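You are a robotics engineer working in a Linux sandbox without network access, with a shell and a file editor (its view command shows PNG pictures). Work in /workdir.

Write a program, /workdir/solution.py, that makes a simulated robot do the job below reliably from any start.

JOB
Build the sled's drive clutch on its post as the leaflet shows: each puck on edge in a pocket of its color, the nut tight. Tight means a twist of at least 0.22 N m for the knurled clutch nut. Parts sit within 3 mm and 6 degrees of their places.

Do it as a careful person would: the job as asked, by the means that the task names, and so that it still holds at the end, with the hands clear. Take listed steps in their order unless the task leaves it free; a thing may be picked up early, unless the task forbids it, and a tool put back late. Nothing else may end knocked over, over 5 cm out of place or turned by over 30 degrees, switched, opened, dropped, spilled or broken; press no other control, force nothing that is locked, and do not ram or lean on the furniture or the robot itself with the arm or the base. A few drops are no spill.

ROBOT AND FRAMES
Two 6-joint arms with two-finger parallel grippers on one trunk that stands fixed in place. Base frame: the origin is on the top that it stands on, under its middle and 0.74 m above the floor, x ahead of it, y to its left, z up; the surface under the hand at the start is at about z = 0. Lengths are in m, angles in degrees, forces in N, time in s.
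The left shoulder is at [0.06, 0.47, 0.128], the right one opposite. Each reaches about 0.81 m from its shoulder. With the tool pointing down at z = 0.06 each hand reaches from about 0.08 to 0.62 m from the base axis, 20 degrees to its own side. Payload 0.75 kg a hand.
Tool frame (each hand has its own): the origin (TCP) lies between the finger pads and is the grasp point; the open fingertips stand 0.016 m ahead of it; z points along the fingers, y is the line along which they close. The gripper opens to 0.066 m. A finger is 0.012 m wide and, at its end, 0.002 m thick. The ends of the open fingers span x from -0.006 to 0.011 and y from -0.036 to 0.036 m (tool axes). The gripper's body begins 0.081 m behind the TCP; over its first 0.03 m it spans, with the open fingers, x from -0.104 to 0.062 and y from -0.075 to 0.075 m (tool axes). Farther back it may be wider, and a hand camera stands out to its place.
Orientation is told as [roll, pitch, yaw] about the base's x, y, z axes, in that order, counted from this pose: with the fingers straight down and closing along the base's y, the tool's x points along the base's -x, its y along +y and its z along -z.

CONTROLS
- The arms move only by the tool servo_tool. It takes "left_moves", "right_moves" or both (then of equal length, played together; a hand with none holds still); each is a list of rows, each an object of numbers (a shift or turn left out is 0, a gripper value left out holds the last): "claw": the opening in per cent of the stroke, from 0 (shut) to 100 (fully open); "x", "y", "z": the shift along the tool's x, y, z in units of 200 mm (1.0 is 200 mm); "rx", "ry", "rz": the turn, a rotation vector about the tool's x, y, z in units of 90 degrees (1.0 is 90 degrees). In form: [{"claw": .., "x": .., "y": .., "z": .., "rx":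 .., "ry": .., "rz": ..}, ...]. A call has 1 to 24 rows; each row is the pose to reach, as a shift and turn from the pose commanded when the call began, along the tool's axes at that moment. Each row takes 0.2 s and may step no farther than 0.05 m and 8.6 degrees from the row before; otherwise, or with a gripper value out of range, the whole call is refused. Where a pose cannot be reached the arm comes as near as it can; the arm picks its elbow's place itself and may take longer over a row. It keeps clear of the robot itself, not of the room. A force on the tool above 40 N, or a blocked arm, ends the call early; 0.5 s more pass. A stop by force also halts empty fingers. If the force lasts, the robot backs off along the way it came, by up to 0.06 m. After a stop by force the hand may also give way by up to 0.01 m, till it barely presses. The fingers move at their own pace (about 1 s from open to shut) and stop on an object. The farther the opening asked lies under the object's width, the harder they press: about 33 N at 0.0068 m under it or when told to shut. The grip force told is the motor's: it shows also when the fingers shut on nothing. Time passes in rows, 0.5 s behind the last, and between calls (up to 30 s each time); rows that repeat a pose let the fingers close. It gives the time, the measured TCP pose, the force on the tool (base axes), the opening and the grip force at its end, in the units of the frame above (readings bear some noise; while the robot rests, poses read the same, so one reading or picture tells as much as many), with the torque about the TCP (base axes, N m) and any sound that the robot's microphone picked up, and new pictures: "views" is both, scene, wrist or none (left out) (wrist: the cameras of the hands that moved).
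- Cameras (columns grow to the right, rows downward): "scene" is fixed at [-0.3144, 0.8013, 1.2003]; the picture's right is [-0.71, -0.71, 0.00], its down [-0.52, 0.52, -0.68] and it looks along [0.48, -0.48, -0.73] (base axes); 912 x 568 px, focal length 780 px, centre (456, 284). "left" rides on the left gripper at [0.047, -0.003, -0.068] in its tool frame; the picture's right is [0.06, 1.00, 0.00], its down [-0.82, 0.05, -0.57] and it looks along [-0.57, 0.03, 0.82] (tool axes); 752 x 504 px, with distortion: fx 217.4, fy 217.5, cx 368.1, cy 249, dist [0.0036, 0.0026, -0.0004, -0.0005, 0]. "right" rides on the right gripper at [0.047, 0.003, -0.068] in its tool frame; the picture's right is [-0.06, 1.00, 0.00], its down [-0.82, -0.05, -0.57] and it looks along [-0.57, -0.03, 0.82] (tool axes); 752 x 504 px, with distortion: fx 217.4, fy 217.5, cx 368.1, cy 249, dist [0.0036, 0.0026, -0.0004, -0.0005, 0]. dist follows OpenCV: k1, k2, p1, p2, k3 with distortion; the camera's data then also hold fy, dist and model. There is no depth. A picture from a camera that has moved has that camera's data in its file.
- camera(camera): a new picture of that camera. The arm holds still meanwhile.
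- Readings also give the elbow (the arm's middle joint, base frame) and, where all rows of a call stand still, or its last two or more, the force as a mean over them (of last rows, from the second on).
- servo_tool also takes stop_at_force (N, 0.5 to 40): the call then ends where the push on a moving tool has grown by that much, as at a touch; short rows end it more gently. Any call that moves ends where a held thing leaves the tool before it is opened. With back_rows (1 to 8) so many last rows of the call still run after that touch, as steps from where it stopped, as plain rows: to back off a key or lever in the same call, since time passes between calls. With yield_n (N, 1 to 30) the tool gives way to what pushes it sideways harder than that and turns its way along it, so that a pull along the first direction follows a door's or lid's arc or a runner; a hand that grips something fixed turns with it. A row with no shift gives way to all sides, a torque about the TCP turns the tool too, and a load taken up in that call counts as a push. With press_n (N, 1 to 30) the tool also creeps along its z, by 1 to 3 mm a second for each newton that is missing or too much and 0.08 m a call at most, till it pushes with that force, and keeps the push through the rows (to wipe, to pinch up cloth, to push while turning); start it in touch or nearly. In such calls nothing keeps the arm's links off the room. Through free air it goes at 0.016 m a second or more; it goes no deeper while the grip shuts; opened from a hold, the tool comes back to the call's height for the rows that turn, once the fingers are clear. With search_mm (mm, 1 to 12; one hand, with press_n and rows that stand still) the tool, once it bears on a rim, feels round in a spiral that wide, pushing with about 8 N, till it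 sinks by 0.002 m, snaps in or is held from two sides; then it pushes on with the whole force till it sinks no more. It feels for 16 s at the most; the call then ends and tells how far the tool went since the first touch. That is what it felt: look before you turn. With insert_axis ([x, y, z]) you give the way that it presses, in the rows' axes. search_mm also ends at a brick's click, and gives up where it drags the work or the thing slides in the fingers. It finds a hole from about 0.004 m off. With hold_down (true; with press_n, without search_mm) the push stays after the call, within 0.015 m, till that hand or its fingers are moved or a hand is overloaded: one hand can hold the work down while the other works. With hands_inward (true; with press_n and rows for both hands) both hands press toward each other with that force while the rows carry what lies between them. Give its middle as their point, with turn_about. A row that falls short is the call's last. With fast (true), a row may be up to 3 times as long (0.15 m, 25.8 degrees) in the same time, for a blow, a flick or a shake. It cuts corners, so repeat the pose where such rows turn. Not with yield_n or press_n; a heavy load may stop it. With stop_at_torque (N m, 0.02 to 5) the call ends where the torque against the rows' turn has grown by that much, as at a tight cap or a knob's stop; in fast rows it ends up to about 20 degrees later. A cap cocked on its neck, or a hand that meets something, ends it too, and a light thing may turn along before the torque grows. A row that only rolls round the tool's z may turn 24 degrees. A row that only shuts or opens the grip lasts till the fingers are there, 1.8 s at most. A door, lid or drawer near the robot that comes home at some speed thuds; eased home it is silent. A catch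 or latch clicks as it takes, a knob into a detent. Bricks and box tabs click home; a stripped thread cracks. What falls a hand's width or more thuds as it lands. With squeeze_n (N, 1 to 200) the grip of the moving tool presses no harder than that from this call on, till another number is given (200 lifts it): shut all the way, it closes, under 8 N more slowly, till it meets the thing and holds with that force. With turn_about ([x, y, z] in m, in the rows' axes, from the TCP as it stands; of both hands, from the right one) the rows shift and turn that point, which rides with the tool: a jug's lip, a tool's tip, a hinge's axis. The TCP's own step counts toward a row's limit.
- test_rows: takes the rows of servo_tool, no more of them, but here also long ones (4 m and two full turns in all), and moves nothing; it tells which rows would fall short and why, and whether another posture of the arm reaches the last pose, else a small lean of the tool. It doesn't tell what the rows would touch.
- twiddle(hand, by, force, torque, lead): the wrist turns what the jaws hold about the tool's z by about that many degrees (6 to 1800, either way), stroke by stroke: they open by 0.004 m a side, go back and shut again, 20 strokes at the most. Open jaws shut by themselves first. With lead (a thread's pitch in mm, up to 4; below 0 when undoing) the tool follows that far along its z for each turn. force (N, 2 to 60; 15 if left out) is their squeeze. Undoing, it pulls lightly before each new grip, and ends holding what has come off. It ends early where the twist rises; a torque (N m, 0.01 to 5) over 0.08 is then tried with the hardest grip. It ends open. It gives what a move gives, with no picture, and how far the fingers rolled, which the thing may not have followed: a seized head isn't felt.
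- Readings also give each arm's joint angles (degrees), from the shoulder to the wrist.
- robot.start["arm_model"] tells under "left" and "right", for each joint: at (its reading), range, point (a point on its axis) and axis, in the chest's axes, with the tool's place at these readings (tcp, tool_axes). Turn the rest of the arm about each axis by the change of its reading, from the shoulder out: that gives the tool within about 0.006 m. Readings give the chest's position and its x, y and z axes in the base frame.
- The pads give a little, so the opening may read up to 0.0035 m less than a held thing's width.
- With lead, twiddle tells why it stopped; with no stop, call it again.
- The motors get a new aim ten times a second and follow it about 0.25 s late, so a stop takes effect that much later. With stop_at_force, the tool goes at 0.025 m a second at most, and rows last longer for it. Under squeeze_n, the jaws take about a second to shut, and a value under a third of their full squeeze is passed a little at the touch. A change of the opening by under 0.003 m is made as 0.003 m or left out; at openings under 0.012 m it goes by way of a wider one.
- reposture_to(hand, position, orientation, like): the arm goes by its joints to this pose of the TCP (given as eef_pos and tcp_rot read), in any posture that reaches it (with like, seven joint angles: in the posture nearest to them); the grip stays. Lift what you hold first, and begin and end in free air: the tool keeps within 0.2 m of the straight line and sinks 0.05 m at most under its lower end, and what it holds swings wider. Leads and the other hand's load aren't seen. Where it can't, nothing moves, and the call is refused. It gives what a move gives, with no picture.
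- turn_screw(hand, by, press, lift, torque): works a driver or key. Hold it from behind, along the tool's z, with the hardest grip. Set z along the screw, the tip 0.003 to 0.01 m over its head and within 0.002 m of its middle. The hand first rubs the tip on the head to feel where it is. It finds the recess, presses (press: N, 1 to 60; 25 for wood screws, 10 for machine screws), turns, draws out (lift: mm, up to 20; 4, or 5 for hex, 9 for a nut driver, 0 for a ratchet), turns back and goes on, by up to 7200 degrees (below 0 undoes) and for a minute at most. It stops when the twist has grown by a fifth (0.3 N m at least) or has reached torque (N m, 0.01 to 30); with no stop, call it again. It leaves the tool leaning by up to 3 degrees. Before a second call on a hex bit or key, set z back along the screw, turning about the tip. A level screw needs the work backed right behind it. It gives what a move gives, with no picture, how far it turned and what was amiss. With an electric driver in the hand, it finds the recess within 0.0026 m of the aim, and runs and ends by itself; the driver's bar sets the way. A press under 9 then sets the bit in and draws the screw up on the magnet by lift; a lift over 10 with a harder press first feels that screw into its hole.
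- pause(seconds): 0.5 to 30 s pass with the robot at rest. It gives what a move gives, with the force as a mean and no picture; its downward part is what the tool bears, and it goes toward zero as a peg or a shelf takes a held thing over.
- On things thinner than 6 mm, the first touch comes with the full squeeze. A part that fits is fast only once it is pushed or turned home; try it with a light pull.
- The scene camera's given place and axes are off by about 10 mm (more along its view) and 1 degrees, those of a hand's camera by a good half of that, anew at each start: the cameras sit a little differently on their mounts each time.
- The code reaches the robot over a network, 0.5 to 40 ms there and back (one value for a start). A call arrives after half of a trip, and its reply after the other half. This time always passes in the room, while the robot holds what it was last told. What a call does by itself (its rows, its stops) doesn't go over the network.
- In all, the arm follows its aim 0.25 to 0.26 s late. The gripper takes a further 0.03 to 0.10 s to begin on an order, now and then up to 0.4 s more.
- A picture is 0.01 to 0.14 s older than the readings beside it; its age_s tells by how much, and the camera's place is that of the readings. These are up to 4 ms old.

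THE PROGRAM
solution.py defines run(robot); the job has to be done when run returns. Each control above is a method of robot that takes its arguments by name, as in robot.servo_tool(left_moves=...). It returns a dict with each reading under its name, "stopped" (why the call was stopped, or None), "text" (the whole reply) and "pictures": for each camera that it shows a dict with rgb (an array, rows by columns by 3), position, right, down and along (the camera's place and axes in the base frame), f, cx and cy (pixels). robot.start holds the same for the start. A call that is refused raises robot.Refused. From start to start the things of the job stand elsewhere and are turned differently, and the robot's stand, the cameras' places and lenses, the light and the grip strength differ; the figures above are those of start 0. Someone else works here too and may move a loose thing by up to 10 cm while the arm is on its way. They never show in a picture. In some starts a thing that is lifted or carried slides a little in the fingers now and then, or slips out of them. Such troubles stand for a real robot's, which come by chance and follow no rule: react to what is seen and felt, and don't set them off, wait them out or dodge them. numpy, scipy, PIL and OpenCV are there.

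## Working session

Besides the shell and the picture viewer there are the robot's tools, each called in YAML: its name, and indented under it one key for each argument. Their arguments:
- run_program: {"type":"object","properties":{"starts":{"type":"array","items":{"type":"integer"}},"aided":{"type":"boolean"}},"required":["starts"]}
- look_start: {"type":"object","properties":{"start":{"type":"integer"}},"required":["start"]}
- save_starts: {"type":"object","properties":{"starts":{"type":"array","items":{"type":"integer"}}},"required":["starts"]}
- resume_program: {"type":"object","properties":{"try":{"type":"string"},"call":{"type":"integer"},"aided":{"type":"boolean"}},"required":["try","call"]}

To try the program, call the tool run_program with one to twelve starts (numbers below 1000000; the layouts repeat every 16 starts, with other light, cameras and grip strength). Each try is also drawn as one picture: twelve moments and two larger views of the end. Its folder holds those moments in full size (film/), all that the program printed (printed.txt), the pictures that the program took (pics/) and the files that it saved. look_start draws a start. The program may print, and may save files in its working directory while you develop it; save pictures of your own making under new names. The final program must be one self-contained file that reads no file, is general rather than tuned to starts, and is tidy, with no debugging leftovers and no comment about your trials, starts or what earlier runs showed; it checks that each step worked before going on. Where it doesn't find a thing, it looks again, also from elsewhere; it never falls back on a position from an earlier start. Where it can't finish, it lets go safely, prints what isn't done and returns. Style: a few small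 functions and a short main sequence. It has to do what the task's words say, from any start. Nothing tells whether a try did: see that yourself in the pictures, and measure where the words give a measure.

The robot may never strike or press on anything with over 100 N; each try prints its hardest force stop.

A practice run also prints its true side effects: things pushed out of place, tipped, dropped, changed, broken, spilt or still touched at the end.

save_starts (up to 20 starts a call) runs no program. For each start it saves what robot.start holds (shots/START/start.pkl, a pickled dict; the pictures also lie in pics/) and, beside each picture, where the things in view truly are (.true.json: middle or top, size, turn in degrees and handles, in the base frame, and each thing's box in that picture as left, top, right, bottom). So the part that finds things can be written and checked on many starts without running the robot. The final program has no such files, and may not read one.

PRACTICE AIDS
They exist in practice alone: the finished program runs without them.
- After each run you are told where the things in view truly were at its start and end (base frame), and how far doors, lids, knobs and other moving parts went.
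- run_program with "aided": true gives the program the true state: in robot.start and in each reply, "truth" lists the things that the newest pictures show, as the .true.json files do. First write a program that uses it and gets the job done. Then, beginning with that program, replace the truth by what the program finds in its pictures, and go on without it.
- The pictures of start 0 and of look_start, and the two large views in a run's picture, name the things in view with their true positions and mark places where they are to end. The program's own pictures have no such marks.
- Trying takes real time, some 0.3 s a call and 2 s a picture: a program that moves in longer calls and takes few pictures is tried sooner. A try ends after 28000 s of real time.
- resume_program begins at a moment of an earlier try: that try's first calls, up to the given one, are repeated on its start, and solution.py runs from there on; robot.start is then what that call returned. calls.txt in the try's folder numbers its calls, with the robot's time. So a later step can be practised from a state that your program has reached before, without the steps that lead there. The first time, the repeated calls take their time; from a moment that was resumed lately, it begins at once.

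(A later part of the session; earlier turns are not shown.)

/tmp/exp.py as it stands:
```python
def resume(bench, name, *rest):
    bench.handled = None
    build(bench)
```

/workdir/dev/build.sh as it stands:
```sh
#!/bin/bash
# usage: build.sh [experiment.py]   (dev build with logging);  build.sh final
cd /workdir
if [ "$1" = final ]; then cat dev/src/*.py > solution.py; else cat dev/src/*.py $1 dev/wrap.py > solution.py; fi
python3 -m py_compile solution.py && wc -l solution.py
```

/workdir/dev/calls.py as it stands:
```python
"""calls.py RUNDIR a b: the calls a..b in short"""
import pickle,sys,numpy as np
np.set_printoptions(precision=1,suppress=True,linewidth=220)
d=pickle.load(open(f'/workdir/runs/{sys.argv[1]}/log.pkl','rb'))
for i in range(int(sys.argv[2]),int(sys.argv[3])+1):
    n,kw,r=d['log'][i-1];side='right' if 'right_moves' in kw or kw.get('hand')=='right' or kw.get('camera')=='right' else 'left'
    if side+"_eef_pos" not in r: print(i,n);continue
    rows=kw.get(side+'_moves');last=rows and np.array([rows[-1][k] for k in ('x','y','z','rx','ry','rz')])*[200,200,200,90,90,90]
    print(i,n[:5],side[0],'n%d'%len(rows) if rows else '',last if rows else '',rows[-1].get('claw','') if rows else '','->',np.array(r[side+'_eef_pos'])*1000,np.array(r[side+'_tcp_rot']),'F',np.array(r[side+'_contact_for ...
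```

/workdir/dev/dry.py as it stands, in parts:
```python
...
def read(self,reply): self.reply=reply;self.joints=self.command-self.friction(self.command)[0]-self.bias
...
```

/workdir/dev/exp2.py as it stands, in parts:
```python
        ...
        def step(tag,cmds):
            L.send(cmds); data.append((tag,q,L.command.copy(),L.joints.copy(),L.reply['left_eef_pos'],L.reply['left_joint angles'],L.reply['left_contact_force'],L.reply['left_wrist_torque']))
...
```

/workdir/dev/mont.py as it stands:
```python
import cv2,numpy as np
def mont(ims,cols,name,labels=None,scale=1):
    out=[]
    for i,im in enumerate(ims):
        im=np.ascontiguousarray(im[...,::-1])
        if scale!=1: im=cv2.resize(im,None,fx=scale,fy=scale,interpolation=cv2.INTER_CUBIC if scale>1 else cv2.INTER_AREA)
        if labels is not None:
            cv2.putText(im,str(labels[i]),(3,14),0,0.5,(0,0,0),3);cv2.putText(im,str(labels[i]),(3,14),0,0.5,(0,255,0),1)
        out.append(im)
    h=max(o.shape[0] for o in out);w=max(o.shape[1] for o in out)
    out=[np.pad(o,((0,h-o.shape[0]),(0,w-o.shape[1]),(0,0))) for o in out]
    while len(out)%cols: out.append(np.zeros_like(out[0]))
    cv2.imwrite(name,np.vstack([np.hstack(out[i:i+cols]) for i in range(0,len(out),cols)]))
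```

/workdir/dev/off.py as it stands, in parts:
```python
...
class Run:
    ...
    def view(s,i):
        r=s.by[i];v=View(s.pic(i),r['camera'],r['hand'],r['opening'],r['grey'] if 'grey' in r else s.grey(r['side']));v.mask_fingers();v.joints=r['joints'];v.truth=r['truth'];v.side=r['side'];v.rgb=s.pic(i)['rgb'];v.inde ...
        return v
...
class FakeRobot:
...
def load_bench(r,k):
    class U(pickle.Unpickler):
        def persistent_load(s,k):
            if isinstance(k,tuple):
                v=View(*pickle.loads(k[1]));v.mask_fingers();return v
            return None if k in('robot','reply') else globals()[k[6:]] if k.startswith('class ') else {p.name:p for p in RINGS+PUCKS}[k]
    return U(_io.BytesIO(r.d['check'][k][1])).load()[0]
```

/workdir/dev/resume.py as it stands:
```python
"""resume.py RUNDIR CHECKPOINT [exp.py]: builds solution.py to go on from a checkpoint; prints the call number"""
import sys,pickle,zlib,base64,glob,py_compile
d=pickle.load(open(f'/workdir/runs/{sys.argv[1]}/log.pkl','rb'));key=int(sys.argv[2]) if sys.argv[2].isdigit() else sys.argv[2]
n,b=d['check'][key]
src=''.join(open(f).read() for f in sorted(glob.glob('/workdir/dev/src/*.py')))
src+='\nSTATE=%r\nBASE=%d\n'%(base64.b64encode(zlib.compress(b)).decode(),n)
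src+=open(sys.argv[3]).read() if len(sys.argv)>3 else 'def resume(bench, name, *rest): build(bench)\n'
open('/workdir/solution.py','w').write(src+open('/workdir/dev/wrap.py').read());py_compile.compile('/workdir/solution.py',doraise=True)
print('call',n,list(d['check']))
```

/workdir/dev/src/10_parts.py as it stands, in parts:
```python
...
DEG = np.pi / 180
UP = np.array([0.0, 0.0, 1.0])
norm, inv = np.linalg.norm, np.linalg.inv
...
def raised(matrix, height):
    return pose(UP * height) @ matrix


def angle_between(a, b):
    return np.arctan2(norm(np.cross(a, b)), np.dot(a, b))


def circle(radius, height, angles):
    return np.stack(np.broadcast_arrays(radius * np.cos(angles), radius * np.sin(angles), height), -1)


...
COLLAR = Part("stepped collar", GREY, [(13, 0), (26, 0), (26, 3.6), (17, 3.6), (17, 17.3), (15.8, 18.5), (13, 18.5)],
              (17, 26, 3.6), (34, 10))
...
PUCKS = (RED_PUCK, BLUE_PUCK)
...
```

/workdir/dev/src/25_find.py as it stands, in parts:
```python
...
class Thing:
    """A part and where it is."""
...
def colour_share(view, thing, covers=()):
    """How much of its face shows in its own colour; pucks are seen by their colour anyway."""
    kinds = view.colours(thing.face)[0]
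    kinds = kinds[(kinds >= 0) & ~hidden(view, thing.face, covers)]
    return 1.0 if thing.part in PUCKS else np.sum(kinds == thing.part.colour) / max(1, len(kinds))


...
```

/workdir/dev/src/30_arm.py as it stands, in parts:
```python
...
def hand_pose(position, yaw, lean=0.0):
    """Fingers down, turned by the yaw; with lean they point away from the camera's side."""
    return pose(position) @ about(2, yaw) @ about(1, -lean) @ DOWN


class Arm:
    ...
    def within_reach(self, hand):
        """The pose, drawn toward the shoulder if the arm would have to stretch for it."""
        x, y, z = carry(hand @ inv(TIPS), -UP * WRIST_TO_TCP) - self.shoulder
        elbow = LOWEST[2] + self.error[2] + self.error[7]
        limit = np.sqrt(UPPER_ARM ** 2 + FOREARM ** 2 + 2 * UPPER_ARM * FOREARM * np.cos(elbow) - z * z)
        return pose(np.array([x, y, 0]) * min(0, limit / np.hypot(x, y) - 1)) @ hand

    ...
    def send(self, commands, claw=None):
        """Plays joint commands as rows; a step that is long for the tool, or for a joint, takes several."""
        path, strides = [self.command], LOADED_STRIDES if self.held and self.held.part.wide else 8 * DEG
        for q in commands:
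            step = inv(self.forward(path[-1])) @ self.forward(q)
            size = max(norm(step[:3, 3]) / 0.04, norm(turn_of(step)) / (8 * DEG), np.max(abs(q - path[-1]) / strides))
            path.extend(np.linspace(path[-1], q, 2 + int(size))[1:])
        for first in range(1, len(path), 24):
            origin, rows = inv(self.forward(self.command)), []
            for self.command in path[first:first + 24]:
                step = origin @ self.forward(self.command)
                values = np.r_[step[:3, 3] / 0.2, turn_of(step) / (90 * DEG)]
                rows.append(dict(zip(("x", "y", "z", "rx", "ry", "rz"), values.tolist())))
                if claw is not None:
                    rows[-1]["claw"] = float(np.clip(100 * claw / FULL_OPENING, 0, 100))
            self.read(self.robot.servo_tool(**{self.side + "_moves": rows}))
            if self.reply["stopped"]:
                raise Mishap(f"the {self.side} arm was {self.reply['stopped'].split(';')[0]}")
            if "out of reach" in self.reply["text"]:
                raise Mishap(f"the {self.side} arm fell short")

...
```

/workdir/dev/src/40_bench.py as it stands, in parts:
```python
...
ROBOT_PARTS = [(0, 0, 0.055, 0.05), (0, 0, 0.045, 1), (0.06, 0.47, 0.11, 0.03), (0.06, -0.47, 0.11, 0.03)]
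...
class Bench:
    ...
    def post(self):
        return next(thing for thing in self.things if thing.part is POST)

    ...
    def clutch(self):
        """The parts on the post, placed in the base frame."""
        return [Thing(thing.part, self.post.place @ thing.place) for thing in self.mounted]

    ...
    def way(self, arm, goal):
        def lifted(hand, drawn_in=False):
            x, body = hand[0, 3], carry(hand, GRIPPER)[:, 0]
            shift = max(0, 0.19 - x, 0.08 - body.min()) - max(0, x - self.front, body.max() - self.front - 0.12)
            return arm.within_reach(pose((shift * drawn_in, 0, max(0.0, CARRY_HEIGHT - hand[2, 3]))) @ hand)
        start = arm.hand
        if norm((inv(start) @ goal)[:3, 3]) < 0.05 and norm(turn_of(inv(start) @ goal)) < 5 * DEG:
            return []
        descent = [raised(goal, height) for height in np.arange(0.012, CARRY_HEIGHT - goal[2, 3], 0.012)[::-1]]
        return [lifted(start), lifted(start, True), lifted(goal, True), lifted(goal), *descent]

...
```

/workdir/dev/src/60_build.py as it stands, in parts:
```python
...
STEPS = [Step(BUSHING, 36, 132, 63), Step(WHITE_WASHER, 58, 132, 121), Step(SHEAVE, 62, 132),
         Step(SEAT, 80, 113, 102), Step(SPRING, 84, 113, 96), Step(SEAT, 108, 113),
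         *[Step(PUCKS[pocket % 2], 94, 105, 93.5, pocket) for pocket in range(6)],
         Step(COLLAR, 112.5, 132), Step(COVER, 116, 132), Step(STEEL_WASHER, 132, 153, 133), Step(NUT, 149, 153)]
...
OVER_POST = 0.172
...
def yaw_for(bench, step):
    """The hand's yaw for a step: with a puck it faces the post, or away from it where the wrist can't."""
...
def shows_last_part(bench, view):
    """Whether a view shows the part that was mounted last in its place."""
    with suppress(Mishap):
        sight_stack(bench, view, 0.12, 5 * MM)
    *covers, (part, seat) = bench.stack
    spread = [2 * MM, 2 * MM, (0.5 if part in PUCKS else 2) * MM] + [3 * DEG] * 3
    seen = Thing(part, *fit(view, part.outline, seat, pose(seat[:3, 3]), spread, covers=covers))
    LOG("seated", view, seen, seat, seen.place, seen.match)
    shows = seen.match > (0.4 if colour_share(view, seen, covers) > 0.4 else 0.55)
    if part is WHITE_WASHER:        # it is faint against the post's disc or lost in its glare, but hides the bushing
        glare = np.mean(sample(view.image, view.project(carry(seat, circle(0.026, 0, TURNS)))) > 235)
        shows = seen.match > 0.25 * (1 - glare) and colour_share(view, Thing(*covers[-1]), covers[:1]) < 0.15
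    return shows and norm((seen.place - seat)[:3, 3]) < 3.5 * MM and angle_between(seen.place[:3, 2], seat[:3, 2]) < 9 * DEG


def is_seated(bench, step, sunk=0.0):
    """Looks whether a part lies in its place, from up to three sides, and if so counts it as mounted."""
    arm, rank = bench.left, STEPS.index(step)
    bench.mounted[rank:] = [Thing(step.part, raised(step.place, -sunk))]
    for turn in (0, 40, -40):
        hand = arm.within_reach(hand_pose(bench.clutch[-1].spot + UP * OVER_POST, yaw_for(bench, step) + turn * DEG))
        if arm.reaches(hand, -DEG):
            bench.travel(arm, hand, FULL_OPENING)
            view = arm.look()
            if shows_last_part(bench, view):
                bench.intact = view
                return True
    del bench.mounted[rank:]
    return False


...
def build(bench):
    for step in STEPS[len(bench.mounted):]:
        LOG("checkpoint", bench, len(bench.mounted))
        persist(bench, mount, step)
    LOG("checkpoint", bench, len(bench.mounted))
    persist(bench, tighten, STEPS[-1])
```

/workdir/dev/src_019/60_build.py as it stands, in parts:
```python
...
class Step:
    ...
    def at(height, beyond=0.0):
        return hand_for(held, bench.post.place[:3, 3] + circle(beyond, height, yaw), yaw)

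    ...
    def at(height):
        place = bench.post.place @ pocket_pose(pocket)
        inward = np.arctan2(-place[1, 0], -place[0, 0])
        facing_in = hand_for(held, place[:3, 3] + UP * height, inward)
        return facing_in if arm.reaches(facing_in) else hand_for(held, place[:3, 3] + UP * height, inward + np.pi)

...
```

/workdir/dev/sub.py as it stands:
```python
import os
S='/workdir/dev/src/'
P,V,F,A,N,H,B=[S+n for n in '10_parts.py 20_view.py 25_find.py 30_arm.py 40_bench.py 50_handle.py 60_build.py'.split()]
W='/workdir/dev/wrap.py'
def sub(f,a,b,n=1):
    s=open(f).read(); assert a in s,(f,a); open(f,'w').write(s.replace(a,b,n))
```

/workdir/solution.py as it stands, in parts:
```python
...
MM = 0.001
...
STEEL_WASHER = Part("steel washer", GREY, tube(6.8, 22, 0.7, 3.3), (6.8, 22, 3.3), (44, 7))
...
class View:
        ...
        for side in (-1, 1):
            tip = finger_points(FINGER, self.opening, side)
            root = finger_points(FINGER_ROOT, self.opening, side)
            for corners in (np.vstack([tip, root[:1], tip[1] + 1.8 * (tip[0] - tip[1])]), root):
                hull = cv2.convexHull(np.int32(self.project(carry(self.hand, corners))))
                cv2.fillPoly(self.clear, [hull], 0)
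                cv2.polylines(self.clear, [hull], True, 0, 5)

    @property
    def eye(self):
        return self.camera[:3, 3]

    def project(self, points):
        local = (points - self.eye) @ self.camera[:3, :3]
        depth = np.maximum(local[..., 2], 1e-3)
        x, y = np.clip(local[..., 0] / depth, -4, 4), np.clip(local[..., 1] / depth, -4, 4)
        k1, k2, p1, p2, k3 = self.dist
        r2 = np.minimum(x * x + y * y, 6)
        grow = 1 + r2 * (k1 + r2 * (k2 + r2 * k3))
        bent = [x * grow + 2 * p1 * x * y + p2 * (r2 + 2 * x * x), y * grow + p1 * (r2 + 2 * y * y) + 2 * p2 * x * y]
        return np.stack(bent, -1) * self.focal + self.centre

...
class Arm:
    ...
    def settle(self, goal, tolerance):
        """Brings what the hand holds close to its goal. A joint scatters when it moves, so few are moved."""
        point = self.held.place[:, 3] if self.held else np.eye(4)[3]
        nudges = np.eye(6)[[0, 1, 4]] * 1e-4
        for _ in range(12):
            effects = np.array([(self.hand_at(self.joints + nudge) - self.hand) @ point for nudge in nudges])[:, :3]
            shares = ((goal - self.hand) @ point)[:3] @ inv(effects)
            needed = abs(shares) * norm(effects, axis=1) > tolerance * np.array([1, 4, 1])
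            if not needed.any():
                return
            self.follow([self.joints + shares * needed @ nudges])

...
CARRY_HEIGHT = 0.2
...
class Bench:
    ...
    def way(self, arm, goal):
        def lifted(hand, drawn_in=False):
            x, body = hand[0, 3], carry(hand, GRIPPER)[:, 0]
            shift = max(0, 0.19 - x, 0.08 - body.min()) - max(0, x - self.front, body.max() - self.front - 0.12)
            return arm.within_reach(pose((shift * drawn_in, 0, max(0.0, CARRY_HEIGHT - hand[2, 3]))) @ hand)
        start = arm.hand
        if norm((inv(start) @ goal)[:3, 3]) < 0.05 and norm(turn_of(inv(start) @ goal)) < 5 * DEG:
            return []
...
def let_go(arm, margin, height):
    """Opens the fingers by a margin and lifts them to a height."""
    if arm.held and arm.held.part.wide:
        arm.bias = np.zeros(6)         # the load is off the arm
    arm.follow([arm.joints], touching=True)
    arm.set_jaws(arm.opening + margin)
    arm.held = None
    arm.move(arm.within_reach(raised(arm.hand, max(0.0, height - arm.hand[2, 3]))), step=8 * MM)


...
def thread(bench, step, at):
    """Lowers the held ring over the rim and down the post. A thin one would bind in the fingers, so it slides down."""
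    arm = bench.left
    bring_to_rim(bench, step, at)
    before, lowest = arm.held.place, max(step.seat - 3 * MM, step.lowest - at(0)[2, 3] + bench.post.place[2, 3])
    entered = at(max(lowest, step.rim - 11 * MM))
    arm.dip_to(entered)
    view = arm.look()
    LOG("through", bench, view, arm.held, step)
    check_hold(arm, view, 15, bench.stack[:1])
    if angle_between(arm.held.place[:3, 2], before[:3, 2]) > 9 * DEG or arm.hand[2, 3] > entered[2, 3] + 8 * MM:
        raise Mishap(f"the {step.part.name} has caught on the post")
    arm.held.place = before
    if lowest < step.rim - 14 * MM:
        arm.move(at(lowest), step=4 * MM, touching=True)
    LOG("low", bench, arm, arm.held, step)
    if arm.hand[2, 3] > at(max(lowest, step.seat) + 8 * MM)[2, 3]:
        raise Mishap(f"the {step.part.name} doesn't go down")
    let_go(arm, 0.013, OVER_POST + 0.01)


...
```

```bash
cd /workdir/dev; cat > t1.py <<'E'
from sub import *
sub(B,'''    """Looks whether a part lies in its place, from up to three sides, and if so counts it as mounted."""
    arm, rank = bench.left, STEPS.index(step)
    bench.mounted[rank:] = [Thing(step.part, raised(step.place, -sunk))]
    for turn in (0, 40, -40):
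        hand = arm.within_reach(hand_pose(bench.clutch[-1].spot + UP * OVER_POST, yaw_for(bench, step) + turn * DEG))
''','''    """Looks from a few sides whether a part lies in its place, and if so counts it as mounted."""
    arm, rank = bench.left, STEPS.index(step)
    bench.mounted[rank:] = [Thing(step.part, raised(step.place, -sunk))]
    turns, back = ((90, -90, 65, -65), 0.04) if step.part in PUCKS else ((0, 40, -40), 0)   # a puck shows by its face
    for yaw in yaw_for(bench, step) + np.array(turns) * DEG:
        hand = arm.within_reach(hand_pose(bench.clutch[-1].spot + circle(-back, OVER_POST, yaw), yaw))
''')
sub(B,"shows = seen.match > (0.4 if colour_share","shows = seen.match > (0.42 if colour_share")
E
python t1.py; cat > ab1.py <<'E'
from off import *
import off
res={}
def L(tag,*a):
    global last
    if tag=='seated': last=(a[4],norm((a[3]-a[2])[:3,3])*1000,angle_between(a[3][:3,2],a[2][:3,2])/DEG)
off.LOG=L
for d in sorted(glob.glob('/workdir/runs/039_*')+glob.glob('/workdir/runs/032_*'))[int(sys.argv[1])::2]:
    r=Run(d);C=r.d['check'];seated=[(r.by[i]['n'],i) for tag,i,n,pl in r.d['events'] if tag=='seated']
    def last_view(k): return max(i for n,i in seated if n<=C[k][0])
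    for k in (0,1,2,3,4,5,12,13,14,15):
        for present in (0,1):
            kk=k+present
            if kk not in C or kk==0: continue
            b=load_bench(r,kk);v=r.view(last_view(6 if kk==12 else kk))
            if kk==12: b.post.place=load_bench(r,6).post.place
            b.mounted[k:]=[Thing(STEPS[k].part,STEPS[k].place)]
            ok=shows_last_part(b,v);res.setdefault((k,present),[]).append((ok,)+last)
pickle.dump(res,open('/tmp/ab_%s.pkl'%sys.argv[1],'wb'))
E
python ab1.py 0 & python ab1.py 1; wait; python - <<'E'
import pickle,numpy as np
R=[pickle.load(open(f'/tmp/ab_{k}.pkl','rb')) for k in (0,1)]
for key in sorted(R[0]):
    x=np.array(R[0][key]+R[1][key]);print(key,'ok %d/%d'%(x[:,0].sum(),len(x)),' '.join('%d%s'%(m*100,'+' if o else '') for o,m in sorted(x[:,:2].tolist(),key=lambda a:a[1])))
E
```

```text
(0, 1) ok 16/16 74+ 76+ 77+ 77+ 78+ 78+ 78+ 78+ 79+ 79+ 79+ 79+ 80+ 80+ 81+ 82+
(1, 0) ok 0/16 25 26 28 28 28 29 29 29 29 30 30 31 33 34 35 36
(1, 1) ok 16/16 8+ 25+ 30+ 30+ 32+ 36+ 36+ 38+ 38+ 39+ 40+ 42+ 43+ 45+ 46+ 48+
(2, 0) ok 0/16 3 3 4 4 5 5 5 5 5 5 5 6 6 7 7 8
(2, 1) ok 16/16 53+ 72+ 76+ 76+ 76+ 78+ 78+ 79+ 79+ 80+ 80+ 80+ 80+ 81+ 81+ 83+
(3, 0) ok 0/16 16 19 24 24 26 26 26 26 27 27 28 29 30 32 32 38
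(3, 1) ok 16/16 47+ 48+ 51+ 51+ 51+ 54+ 57+ 58+ 59+ 59+ 60+ 60+ 61+ 64+ 67+ 67+
(4, 0) ok 0/16 31 31 34 34 35 36 36 38 38 38 40 40 42 43 45 48
(4, 1) ok 16/16 67+ 67+ 69+ 69+ 69+ 70+ 71+ 71+ 72+ 72+ 73+ 74+ 74+ 74+ 75+ 76+
(5, 0) ok 0/16 30 32 34 41 42 43 44 45 45 45 46 47 49 52 56 56
(5, 1) ok 15/16 37 47+ 48+ 48+ 50+ 51+ 51+ 53+ 54+ 55+ 56+ 56+ 57+ 58+ 58+ 65+
(12, 0) ok 11/15 37 38 41 41 42+ 43+ 43+ 43+ 43+ 48+ 49+ 49+ 50+ 51+ 53+
(12, 1) ok 14/14 60+ 62+ 66+ 66+ 66+ 67+ 67+ 67+ 67+ 67+ 68+ 68+ 69+ 70+
(13, 0) ok 0/14 24 27 28 36 37 39 41 42 42 43 44 45 46 48
(13, 1) ok 14/14 62+ 63+ 64+ 64+ 65+ 65+ 66+ 68+ 70+ 70+ 71+ 71+ 71+ 73+
(14, 0) ok 0/14 8 9 10 11 12 12 12 13 14 15 16 16 17 18
(14, 1) ok 13/13 59+ 61+ 62+ 63+ 64+ 65+ 66+ 66+ 66+ 67+ 68+ 68+ 72+
(15, 0) ok 0/13 5 6 6 7 8 8 9 10 11 11 11 12 12
(15, 1) ok 12/12 66+ 70+ 70+ 70+ 72+ 72+ 73+ 74+ 75+ 76+ 78+ 80+
```

```bash
cd /workdir/dev; cat > t1.py <<'E'
from sub import *
sub(B,"    shows = seen.match > (0.42 if colour_share(view, seen, covers) > 0.4 else 0.55)\n","    doubtful = part is COLLAR or colour_share(view, seen, covers) < 0.4     # the rims under the collar are like its own\n    shows = seen.match > (0.56 if doubtful else 0.42)\n")
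sub('/workdir/dev/resume.py',"'def resume(bench, name, *rest): build(bench)\\n'","'def resume(bench, name, *rest):\\n    for a in (bench.left,bench.right): a.__dict__.setdefault(\"failed\",[])\\n    bench.fixtures[:4]=ROBOT_PARTS\\n    build(bench)\\n'")
E
python t1.py; python dry.py 039_start109 039_start110; python resume.py 039_start2053 12
```

```text
call 446 [0, 1, 2, 3, 4, 5, 6, 7, 8, 9, 10, 11, 12]Traceback (most recent call last):
  File "/workdir/dev/dry.py", line 27, in <module>
    room,yaw,lean=best_grip(b,arm,t,ANY_LEAN)
                  ~~~~~~~~~^^^^^^^^^^^^^^^^^^
  File "/workdir/dev/src/50_handle.py", line 75, in best_grip
    room = min(0.02, room_for(arm, hand, jaws_for(thing), obstacles)) - 7 * MM * failures(arm, hand)
                                                                                 ~~~~~~~~^^^^^^^^^^^
  File "/workdir/dev/src/50_handle.py", line 60, in failures
    for tried in arm.failed if norm((tried - hand)[:3, 3]) < 0.03)
                 ^^^^^^^^^^
AttributeError: 'Arm' object has no attribute 'failed'
```

```bash
cd /workdir/dev; python - <<'E'
s=open('off.py').read()
s=s.replace("    return U(_io.BytesIO(r.d['check'][k][1])).load()[0]","    b=U(_io.BytesIO(r.d['check'][k][1])).load()[0]\n    for a in (b.left,b.right): a.__dict__.setdefault('failed',[])\n    b.fixtures[:4]=ROBOT_PARTS\n    return b")
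open('off.py','w').write(s)
E
python dry.py 039_start109 039_start110
```

```text
039_start109 {'step': 0.038, 'turn': 6.566, 'over': 0.0, 'rows': 3586.0, 'n': 217.0}
039_start110 {'step': 0.04, 'turn': 6.67, 'over': 0.0, 'rows': 4093.0, 'n': 234.0}
```

resume_program:
  try: "039_start2053"
  call: 446
  aided: true

```text
start 2053: the program ran to its end; ended at 1630 s after 322 calls; force stops 0; side effects: none; picture: runs/040_start2053/film.png
truly, at the start (base frame, m): bronze bushing middle [0.155, 0.193, 0.011], turned -44.0 degrees; white thrust washer middle [0.465, 0.095, 0.016], turned -90.0 degrees; sliding sheave middle [0.358, 0.525, 0.026], turned -68.0 degrees; black spring seat middle [0.465, 0.02, 0.016], turned -90.0 degrees; black spring seat middle [0.462, -0.058, 0.016], turned -91.0 degrees; yellow clutch spring middle [0.439, 0.226, 0.012], turned 127.0 degrees; red clutch puck middle [0.255, 0.095, 0.019], turned -180.0 degrees; blue clutch puck middle [0.255, -0.001, 0.019], turned -180.0 degrees; red clutch puck middle [0.255, 0.047, 0.019], turned -180.0 degrees; blue clutch puck middle [0.255, -0.097, 0.019], turned -180.0 degrees; red clutch puck middle [0.255, -0.049, 0.019], turned -180.0 degrees; blue clutch puck middle [0.255, -0.145, 0.019], turned -180.0 degrees; stepped steel collar middle [0.152, 0.098, 0.009], turned -87.0 degrees; clutch cover middle [0.56, 0.556, 0.008], turned -96.0 degrees; steel clutch washer middle [0.465, -0.125, 0.016], turned -90.0 degrees; knurled clutch nut middle [0.263, -0.219, 0.008], turned 129.0 degrees
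truly, at the end (base frame, m): sliding sheave middle [0.3, 0.229, 0.088], turned -140.0 degrees; clutch cover middle [0.3, 0.229, 0.124], turned -170.0 degrees; steel clutch washer middle [0.3, 0.231, 0.134], turned 128.0 degrees; knurled clutch nut middle [0.3, 0.23, 0.144], turned -19.0 degrees; wheel middle [0.3, -0.63, 0.17], turned -90.0 degrees; wheel middle [0.3, -0.63, 0.104], turned -90.0 degrees; cracked wheel middle [0.4, -0.37, 0.022], turned -90.0 degrees; clutch leaflet middle [0.611, 0.181, 0.133], turned -92.0 degrees; wheel middle [0.3, -0.63, 0.038], turned -90.0 degrees; axle leaflet middle [0.614, -0.46, 0.133], turned -90.0 degrees
Mishap: the stepped collar isn't where it was
cpu 16 calls 768 time 1630 checkpoint [16]
```

```bash
cd /workdir/dev; python resume.py 039_start110 14
```

```text
call 494 [0, 1, 2, 3, 4, 5, 6, 7, 8, 9, 10, 11, 12, 13, 14]
```

resume_program:
  try: "039_start110"
  call: 494
  aided: true

```text
start 110: the program ran to its end; ended at 1814 s after 352 calls; force stops 0; side effects: none; picture: runs/041_start110/film.png
truly, at the start (base frame, m): bronze bushing middle [0.201, 0.181, 0.011], turned -133.0 degrees; white thrust washer middle [0.514, 0.053, 0.016], turned -88.0 degrees; sliding sheave middle [0.29, 0.498, 0.026], turned 34.0 degrees; black spring seat middle [0.51, -0.028, 0.016], turned -93.0 degrees; black spring seat middle [0.515, -0.105, 0.016], turned -90.0 degrees; yellow clutch spring middle [0.37, 0.287, 0.012], turned -159.0 degrees; red clutch puck middle [0.305, 0.045, 0.019], turned -180.0 degrees; blue clutch puck middle [0.305, -0.051, 0.019], turned -180.0 degrees; red clutch puck middle [0.305, -0.003, 0.019], turned -180.0 degrees; blue clutch puck middle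 [0.305, -0.147, 0.019], turned -180.0 degrees; red clutch puck middle [0.305, -0.099, 0.019], turned -180.0 degrees; blue clutch puck middle [0.305, -0.195, 0.019], turned -180.0 degrees; stepped steel collar middle [0.487, 0.284, 0.009], turned 116.0 degrees; clutch cover middle [0.532, 0.471, 0.008], turned -176.0 degrees; steel clutch washer middle [0.515, -0.175, 0.016], turned -90.0 degrees; knurled clutch nut middle [0.276, 0.111, 0.008], turned -95.0 degrees
truly, at the end (base frame, m): sliding sheave middle [0.35, 0.18, 0.088], turned -51.0 degrees; clutch cover middle [0.35, 0.18, 0.124], turned 93.0 degrees; steel clutch washer middle [0.349, 0.18, 0.134], turned -69.0 degrees; knurled clutch nut middle [0.35, 0.18, 0.144], turned 163.0 degrees; wheel middle [0.35, -0.68, 0.17], turned -90.0 degrees; axle spacer middle [0.35, -0.68, 0.137], turned -90.0 degrees; clutch leaflet middle [0.663, 0.134, 0.133], turned -90.0 degrees; wheel middle [0.35, -0.68, 0.104], turned -90.0 degrees; cracked wheel middle [0.45, -0.42, 0.022], turned -90.0 degrees; axle spacer middle [0.35, -0.68, 0.071], turned -90.0 degrees; wheel middle [0.35, -0.68, 0.038], turned -90.0 degrees
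Mishap: the steel washer isn't where it was
cpu 15 calls 846 time 1814 checkpoint [16]
```

```bash
cd /workdir/dev; head -22 ../runs/041_start110/dev.txt | cut -c1-200; python resume.py 039_start109 2
```

```text
  checkpoint ===== 14 call 494 t 0
  seen #1 steel washer [ 517.  -177.7   19.1] tilt 0 m0.64 TRUE [ 515 -175] z14 tilt0
  gripped right [ 0.6  0.  -3.2] open 42.8 tipz 15.9 lean 0 F20
  aside right [120.   5.   0.] got [120.9   6.3   4.8] [-0.4  0.2 -1.9]
  seen #2 steel washer [122.6  20.7  -0.5] tilt 1 m0.04 TRUE [ 79 -56] z0 tilt0
  MISHAP 518 the steel washer isn't where it was
  found #3 steel washer [ 72.  -58.9   5.3] tilt 0 m0.73 TRUE [ 79 -56] z0 tilt0
  seen #4 steel washer [ 69.6 -60.5   1.8] tilt 0 m0.57 TRUE [ 79 -56] z0 tilt0
  gripped left [1.  0.  3.5] open 42.1 tipz 5.4 lean 30 F21
  aside left [195. 125.   3.] got [195.2 123.    4.8] [0.7 1.2 0.5]
  seen #5 steel washer [194.9 121.7  -0.1] tilt 0 m0.66 TRUE [200 130] z0 tilt0
  gripped left [0.8 0.  1.4] open 42.8 tipz 1.3 lean 0 F21
  held #6 shift [ 1.2  0.1 -1.4] turn [-0.   0.6 -0. ] m0.53 open 42.8
  stack #6 [347.8 171.7   0.1] tilt [ 0.2 -0.1] yaw -42.2 m0.47
  sighted [ 19.2 -21.6] z174.3 tilt [0.7 0. ] TRUE [ 20. -21.] z173 tilt1
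  held #7 shift [-0.1  0.   0.1] turn [ 0.1  0.2 -0. ] m0.61 open 42.8
  stack #7 [348.2 171.4   0.6] tilt [ 0.  -0.2] yaw -42.2 m0.56
  sighted [1.  1.1] z154.3 tilt [0.8 0. ] TRUE [2. 1.] z153 tilt1
  settled [0.  0.2] z158.6 tilt [0.2 0.3] call 570
  through [-0.3 -0.1] z146.7 tilt [2.  0.2] TRUE [-0. -0.] z135 tilt23
  held #8 shift [-0.   0.1 -1.9] turn [-0.1  6.9  0. ] m0.38 open 42.8
  low [-0.6 -0.2] z135.2 tilt [-0.3  0.1] call 573
call 121 [0, 1, 2, 3, 4, 5, 6, 7, 8, 9, 10]
```

resume_program:
  try: "039_start109"
  call: 121
  aided: true

```text
start 109: the program ran to its end; ended at 2229 s after 916 calls; force stops 0; side effects: none; picture: runs/042_start109/film.png
truly, at the start (base frame, m): bronze bushing middle [0.126, 0.075, 0.011], turned -78.0 degrees; white thrust washer middle [0.464, -0.104, 0.016], turned -92.0 degrees; sliding sheave middle [0.133, 0.273, 0.026], turned 66.0 degrees; black spring seat middle [0.465, -0.18, 0.016], turned -90.0 degrees; black spring seat middle [0.465, -0.255, 0.016], turned -90.0 degrees; yellow clutch spring middle [0.404, -0.018, 0.012], turned 116.0 degrees; red clutch puck middle [0.255, -0.105, 0.019], turned -180.0 degrees; blue clutch puck middle [0.255, -0.201, 0.019], turned -180.0 degrees; red clutch puck middle [0.255, -0.153, 0.019], turned -180.0 degrees; blue clutch puck middle [0.255, -0.297, 0.019], turned -180.0 degrees; red clutch puck middle [0.255, -0.249, 0.019], turned -180.0 degrees; blue clutch puck middle [0.255, -0.345, 0.019], turned -180.0 degrees; stepped steel collar middle [0.326, -0.418, 0.009], turned -18.0 degrees; clutch cover middle [0.434, 0.327, 0.008], turned -15.0 degrees; steel clutch washer middle [0.465, -0.325, 0.016], turned -90.0 degrees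; knurled clutch nut middle [0.383, -0.219, 0.008], turned -126.0 degrees
truly, at the end (base frame, m): sliding sheave middle [0.3, 0.029, 0.088], turned 45.0 degrees; red clutch puck middle [0.288, -0.016, 0.094], turned 75.0 degrees; clutch cover middle [0.3, 0.03, 0.124], turned -88.0 degrees; steel clutch washer middle [0.3, 0.029, 0.134], turned 108.0 degrees; knurled clutch nut middle [0.3, 0.03, 0.144], turned -40.0 degrees; clutch leaflet middle [0.614, 0.0, 0.133], turned -90.0 degrees; cracked wheel middle [0.4, -0.57, 0.022], turned -90.0 degrees; wheel middle [0.3, -0.83, 0.17], turned -90.0 degrees; axle spacer middle [0.3, -0.83, 0.137], turned -90.0 degrees
Mishap: the sliding sheave has caught on the post
Mishap: the black spring seat has caught on the post
cpu 32 calls 1037 time 2229 checkpoint [16]
```

```bash
cd /workdir/dev; sed -n 23,27p ../runs/041_start110/dev.txt | cut -c1-200; grep -n MISHAP -B9 -A3 ../runs/042_start109/dev.txt | cut -c1-200; grep "seated.*puck" ../runs/042_start109/dev.txt; grep -A1 "settled" ../runs/042_start109/dev.txt | grep low | sed -n 1,12p; cat piv.py
```

```text
  stack #9 [348.1 171.3   0.1] tilt [ 0.  -0.5] yaw -42.2 m0.51
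  seated #9 steel washer [-0.4 -0.6 -0.7] a2 m0.65 TRUE [349 180] z133 tilt0
  checkpoint ===== 15 call 578 t 1273
  seen #10 clutch nut [271.2 104.4   0.2] tilt 0 m0.67 TRUE [276 111] z0 tilt0
  gripped left [3.3 0.1 6.6] open 37.4 tipz 7.6 lean 30 F21
2-  seen #1 sliding sheave [135.9 269.8   1.5] tilt 0 m0.74 TRUE [133 273] z0 tilt0
3-  gripped left [-0.5  0.  34.5] open 37.4 tipz 36.0 lean 0 F23
4-  held #2 shift [-0.4 -0.   0. ] turn [0.2 0.1 0. ] m0.69 open 37.4
5-  sighted [ 0.9 -1.3] z161.3 tilt [ 0.8 -1. ] TRUE [ 1. -1.] z158 tilt1
6-  held #3 shift [-0.  0. -0.] turn [ 0.  0. -0.] m0.67 open 37.4
7-  sighted [-0.1 -1. ] z132.7 tilt [ 0.1 -0.5] TRUE [-0. -1.] z131 tilt0
8-  settled [-0.1  0.8] z135.2 tilt [-0.1  0.5] call 144
9-  through [-0.5  1. ] z129.3 tilt [ 0.4 -0.2] TRUE [-1.  1.] z128 tilt0
10-  held #4 shift [-0.1  0.   0. ] turn [-0.  -0.2 -0. ] m0.69 open 37.4
11:  MISHAP 146 the sliding sheave has caught on the post
12-  held #5 shift [-0. -0.  0.] turn [ 0. -0. -0.] m0.70 open 37.4
13-  aside left [285.  215.   34.7] got [285.6 213.8  35.6] [ 0.7 -0.5 -6.8]
14-  seen #6 sliding sheave [285.6 213.5   0.7] tilt 0 m0.71 TRUE [282 217] z0 tilt0
--
32-  held #13 shift [-0.4 -0.2  2.3] turn [-0.  -1.2  0. ] m0.60 open 52.3
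33-  stack #13 [301.6  26.8  -0.2] tilt [0.2 0.1] yaw 43.4 m0.65
34-  sighted [ 14.8 -26. ] z168.1 tilt [0.1 1.1] TRUE [ 15. -26.] z166 tilt1
35-  held #14 shift [0.1 0.3 0.8] turn [ 0.1 -2.8  0. ] m0.55 open 52.3
36-  stack #14 [301.5  26.2   0.5] tilt [0.  0.1] yaw 43.4 m0.61
37-  sighted [ 0.6 -0.3] z120.4 tilt [0.8 3. ] TRUE [ 1. -1.] z120 tilt1
38-  settled [ 1.5 -1.2] z118.6 tilt [ 0.9 -0.1] call 242
39-  through [ 1.4 -2.1] z107.0 tilt [ 0.5 -1.5] TRUE [ 1. -3.] z99 tilt13
40-  held #15 shift [-0.1 -0.  -0.7] turn [-0.8 12.1  0. ] m0.54 open 52.3
41:  MISHAP 244 the black spring seat has caught on the post
42-  held #16 shift [ 0.6 -0.1 -0.5] turn [-0.1 -0.6  0. ] m0.58 open 52.3
43-  aside left [150.  110.    0.8] got [150.4 108.5   2.4] [-0.6  1.9 -0.7]
44-  seen #17 black spring seat [150.  108.6   0.7] tilt 1 m0.62 TRUE [148 114] z0 tilt0
  seated #38 red puck [ 0.5  1.  -0.2] a2 m0.62 TRUE [333  63] z94 tilt90
  seated #43 blue puck [-0.7  0.3 -0.2] a1 m0.53 TRUE [289  75] z94 tilt90
  seated #48 red puck [-1.6  0.3  0. ] a2 m0.55 TRUE [255  43] z94 tilt90
  seated #53 blue puck [1.3 0.4 0.1] a2 m0.45 TRUE [267  -3] z94 tilt90
  seated #58 red puck [ 0.1 -0.3 -0.4] a1 m0.64 TRUE [311 -15] z94 tilt90
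  seated #63 blue puck [ 1.8 -0.3  0.1] a1 m0.52 TRUE [345  17] z94 tilt90
  low [-0.4 -0.8] z95.4 tilt [-0.5 -0.4] call 423
  low [ 0.6 -0.3] z94.3 tilt [-0.1  0.8] call 467
  low [0.7 0.6] z95.1 tilt [-0.5  0.9] call 519
  low [0.2 0.2] z95.1 tilt [-0.5  1.9] call 565
  low [0.  0.2] z97.7 tilt [-0.5  1.6] call 612
  low [0.4 0.5] z98.5 tilt [-0.2  1.2] call 655
import glob,re,sys
for f in sorted(sum((glob.glob('/workdir/runs/%s*/dev.txt'%g) for g in sys.argv[1:]),[])):
    L=open(f).read().split('\n');name='';F=''
    for i,l in enumerate(L):
        if l.startswith('  seen'): name=' '.join(l.split()[2:4])
        if l.startswith('  gripped'): F=l.split()[-1]
        if l.startswith('  through') and any(k in name for k in('white','black','steel w','nut')) and 'held' in L[i+1]:
            turn=re.search(r'turn \[(.*?)\]',L[i+1]).group(1).split()
            print(f.split('/')[3],name[:11].ljust(11),F,'settled',L[i-1].split('tilt')[0][10:].ljust(22),'thr',l[10:].split('tilt')[0].ljust(22),l.split('TRUE')[-1].ljust(24),'turn',turn[1],'CAUGHT' if 'MISHAP' in L[i+2] else '')
```

```bash
cd /workdir/dev; python calls.py ../runs/042_start109 107 123 | cut -c1-170; cat > st1.py <<'E'
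from off import *
import re
N=[]
for d in sorted(glob.glob('/workdir/runs/039_*')+glob.glob('/workdir/runs/04[0-9]_*')):
    r=Run(d);L=open(d+'/dev.txt').read().split('\n');base=min(c[0] for c in r.d['check'].values()) if 0 not in r.d['check'] else 0
    row=[]
    for l in L:
        if l.startswith('  settled'):
            n=int(l.split()[-1])-base;k=0
            while r.log[n-1-k][0]!='camera': k+=1
            row.append(k)
    print(d[-13:],row);N+=row
print(np.bincount(N))
E
python st1.py
```

```text
107 camera
108 servo l n18 [29.5 -0.1 49.   0.1  1.   0.2]  -> [304.4  27.4 137. ] [  0.8   0.  -61. ] F [ 0.4 -0.7 -0.2] o52.3  
109 camera
110 servo l n4 [-0.3 -0.4  0.9 -0.   0.2  0.1]  -> [304.5  26.9 136.2] [  0.7   0.1 -61. ] F [-1.5  2.6 -2.4] o52.3  
111 servo l n4 [ 0.3 -0.1 -1.4  0.1  0.1 -0. ]  -> [304.5  26.7 136.4] [  0.7   0.1 -61. ] F [-0.5  1.3 -1.3] o52.3  
112 servo l n4 [ 0.1 -0.1 -0.2 -0.   0.1  0. ]  -> [304.7  26.6 140.4] [  0.8   0.1 -61. ] F [-2.7  5.4 -2.2] o52.3  
113 servo l n4 [-0.9  0.1  1.7 -0.1  0.4  0. ]  -> [304.5  27.1 137. ] [  0.9   0.8 -61. ] F [ 1.3 -0.9 -0.4] o52.3  
114 servo l n4 [-0.5  0.1  0.3 -0.1  0.   0. ]  -> [304.   26.4 139. ] [  0.7   0.6 -61. ] F [-2.8  5.6 -3. ] o52.3  
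115 servo l n4 [ 0.3 -0.8  1.1  0.2  0.4  0. ]  -> [303.7  26.1 135.8] [  0.6   1.3 -61. ] F [-1.8  3.7 -2.3] o52.3  
116 servo l n4 [-0.4  0.5 -1.5  0.1  0.  -0.1]  -> [305.8  25.5 139.5] [  0.6   0.8 -61. ] F [-2.5  5.8 -2.3] o52.3  
117 servo l n4 [-0.1 -0.2  1.1 -0.   0.5  0.2]  -> [304.2  23.9 136.4] [  0.5   1.6 -61.1] F [-1.8  2.1 -1.3] o52.3  
118 servo l n4 [-0.2  0.3 -2.8  0.1  0.2 -0.2]  -> [305.7  25.  140.1] [  0.5   1.7 -60.8] F [-1.6  4.8 -1.6] o52.3  
119 servo l n4 [-0.2  0.2  1.8 -0.   0.6 -0.1]  -> [305.2  25.  137.6] [  0.3   2.4 -60.8] F [-2.9  5.  -1.7] o52.3  
120 servo l n4 [-0.1 -0.4  0.1  0.2  0.3  0. ]  -> [304.1  25.2 134.7] [  0.1   3.1 -60.7] F [-1.   0.4 -0.9] o52.3  
121 servo l n4 [ 0.1  0.3 -0.4  0.2  0.1 -0.2]  -> [305.9  25.8 135.2] [  0.    3.  -60.6] F [-1.9  4.7 -2.6] o52.3  
122 servo l n10 [-1.9  0.5 16.1  0.1  1.5  0.1]  -> [306.   24.6 123.6] [  0.    4.4 -60.6] F [ 0.4 -1.6  4.3] o52.3  
123 camera
/039_start100 [0, 0, 4, 2, 3, 6, 1, 1, 1, 3, 1, 1, 11, 1, 4, 3]
/039_start106 [2, 2, 4, 3, 7, 1, 2, 1, 0, 3, 5, 1, 2, 1, 1, 1]
/039_start107 [3, 2, 2, 1, 3, 4, 2, 3, 3, 1, 2, 4, 2, 0, 3, 0, 3, 0]
/039_start109 [9, 5, 2, 2, 3, 1, 2, 3, 1, 12, 2, 1]
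/039_start110 [3, 1, 1, 2, 2, 2, 4, 2, 3, 4, 1, 1, 2, 4]
039_start2050 [3, 1, 4, 0, 1, 1, 2, 11, 0, 1, 4, 3, 1, 1, 2, 7]
039_start2053 [4, 2, 2, 5, 2, 1, 1, 0, 2, 2, 1, 2]
s/039_start98 [0, 2, 3, 1, 1, 1, 1, 3, 6, 1, 1, 2, 0, 1, 1, 6]
040_start2053 [2, 1, 2, 5]
/041_start110 [3, 9]
/042_start109 [8, 1, 12, 3, 1, 7, 2, 1, 8, 1, 1, 1, 3, 1, 2, 8]
[11 46 33 22 11  4  3  3  3  2  0  2  2]
```

```bash
cd /workdir/dev; python piv.py 032 039 04 | awk '{ if ($0 ~ /CAUGHT/ || $0 !~ /tilt[0-5] /) print }' | cut -c1-170; python piv.py 032 039 04 | wc -l
```

```text
032_start101 black sprin F33 settled [-0.4 -0.1] z117.9     thr [-0.4 -0.1] z107.8      [-0. -1.] z108 tilt1    turn -47.4 CAUGHT
032_start102 black sprin F32 settled [0.1 0.6] z119.2       thr [0.4 0.9] z108.3        [ 1. -0.] z108 tilt1    turn -10.7 CAUGHT
032_start108 white thrus F20 settled [-0.2  0.4] z138.8     thr [ 0.5 -0.3] z126.8      [ 1. -1.] z120 tilt15   turn 12.4 CAUGHT
032_start108 white thrus F20 settled [-0.   0.1] z136.5     thr [ 0.3 -0.2] z126.8      [-0.  0.] z121 tilt11   turn 4.5 
032_start108 black sprin F20 settled [ 0.3 -0.1] z119.6     thr [ 0.5 -0.1] z108.3      [-0. -1.] z108 tilt0    turn -50. CAUGHT
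032_start111 white thrus F32 settled [ 0.2 -0.5] z137.0     thr [ 0.  -0.7] z122.1      [-0. -0.] z118 tilt6    turn -0.1 
032_start97 steel washe F22 settled [ 0.2 -0.3] z159.6     thr [0.6 0.1] z148.3        [-0. -1.] z140 tilt16   turn 13.2 CAUGHT
032_start97 steel washe F22 settled [-0.4 -0.2] z159.5     thr [0.8 0.1] z147.9        [-0. -1.] z140 tilt17   turn 15.1 CAUGHT
032_start97 steel washe F23 settled [-0.1  0.4] z158.3     thr [0.9 0. ] z147.8        [-0. -1.] z136 tilt24   turn 18. CAUGHT
039_start107 white thrus F28 settled [0.4 0.1] z136.8       thr [0.  0.2] z121.4        [0. 0.] z117 tilt6      turn -0.7 
039_start107 steel washe F29 settled [-0.6  0.6] z158.1     thr [-0.6  0.9] z144.3      [0. 0.] z137 tilt16     turn 14.6 CAUGHT
039_start107 steel washe F28 settled [-0.6  0.2] z158.1     thr [0. 0.] z148.0          [ 0. -1.] z137 tilt25   turn 18.6 CAUGHT
039_start2053 white thrus F31 settled [0.2 0.4] z137.2       thr [-0.1  0.3] z120.7      [-0.  0.] z117 tilt6    turn -3.5 
039_start98 steel washe F22 settled [-0.6  0.6] z158.8     thr [ 0.4 -0.4] z141.2      [-0.  0.] z139 tilt7    turn 3.6 
041_start110 steel washe F21 settled [0.  0.2] z158.6       thr [-0.3 -0.1] z146.7      [-0. -0.] z135 tilt23   turn 6.9 
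042_start109 black sprin F23 settled [ 1.5 -1.2] z118.6     thr [ 1.4 -2.1] z107.0      [ 1. -3.] z99 tilt13    turn 12.1 CAUGHT
91
```

```bash
cd /workdir/dev; cat > t1.py <<'E'
from sub import *
sub(A,'''    @property
    def holds(self):''','''    @property
    def loaded(self):
        return self.held is not None and self.held.part.wide

    @property
    def holds(self):''')
sub(A,"LOADED_STRIDES if self.held and self.held.part.wide else 8 * DEG","LOADED_STRIDES if self.loaded else 8 * DEG")
sub(H,"    if arm.held and arm.held.part.wide:\n        arm.bias = np.zeros(6)         # the load is off the arm","    if arm.loaded:\n        arm.bias = np.zeros(6)")
sub(N,'''max(0.0, CARRY_HEIGHT - hand[2, 3]))) @ hand)
        start = arm.hand
''','''max(0.0, level - hand[2, 3]))) @ hand)
        start, level = arm.hand, CARRY_HEIGHT + 0.03 * arm.loaded
''')
sub(N,"np.arange(0.012, CARRY_HEIGHT - goal[2, 3], 0.012)","np.arange(0.012, level - goal[2, 3], 0.012)")
sub(A,"        for _ in range(12):\n            effects","        for slack in np.linspace(tolerance, 3 * tolerance, 25):\n            effects")
sub(A,"> tolerance * np.array([1, 4, 1])","> slack * np.array([1, 5, 1])")
sub(B,"entered = at(max(lowest, step.rim - 11 * MM))","entered = at(max(lowest, step.rim - (20 if step.part.wide else 11) * MM))")
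sub(B,"    if angle_between(arm.held.place[:3, 2], before[:3, 2]) > 9 * DEG or arm.hand[2, 3] > entered[2, 3] + 8 * MM:","    most_swing = (30 if step.part is STEEL_WASHER else 9) * DEG      # that washer is led to its seat, which levels it\n    if angle_between(arm.held.place[:3, 2], before[:3, 2]) > most_swing or arm.hand[2, 3] > entered[2, 3] + 8 * MM:")
E
python t1.py; python dry.py 039_start109; ./build.sh; cp ../solution.py sol_043.py
```

```text
039_start109 {'step': 0.038, 'turn': 6.566, 'over': 0.0, 'rows': 3595.0, 'n': 217.0}
1697 solution.py
```

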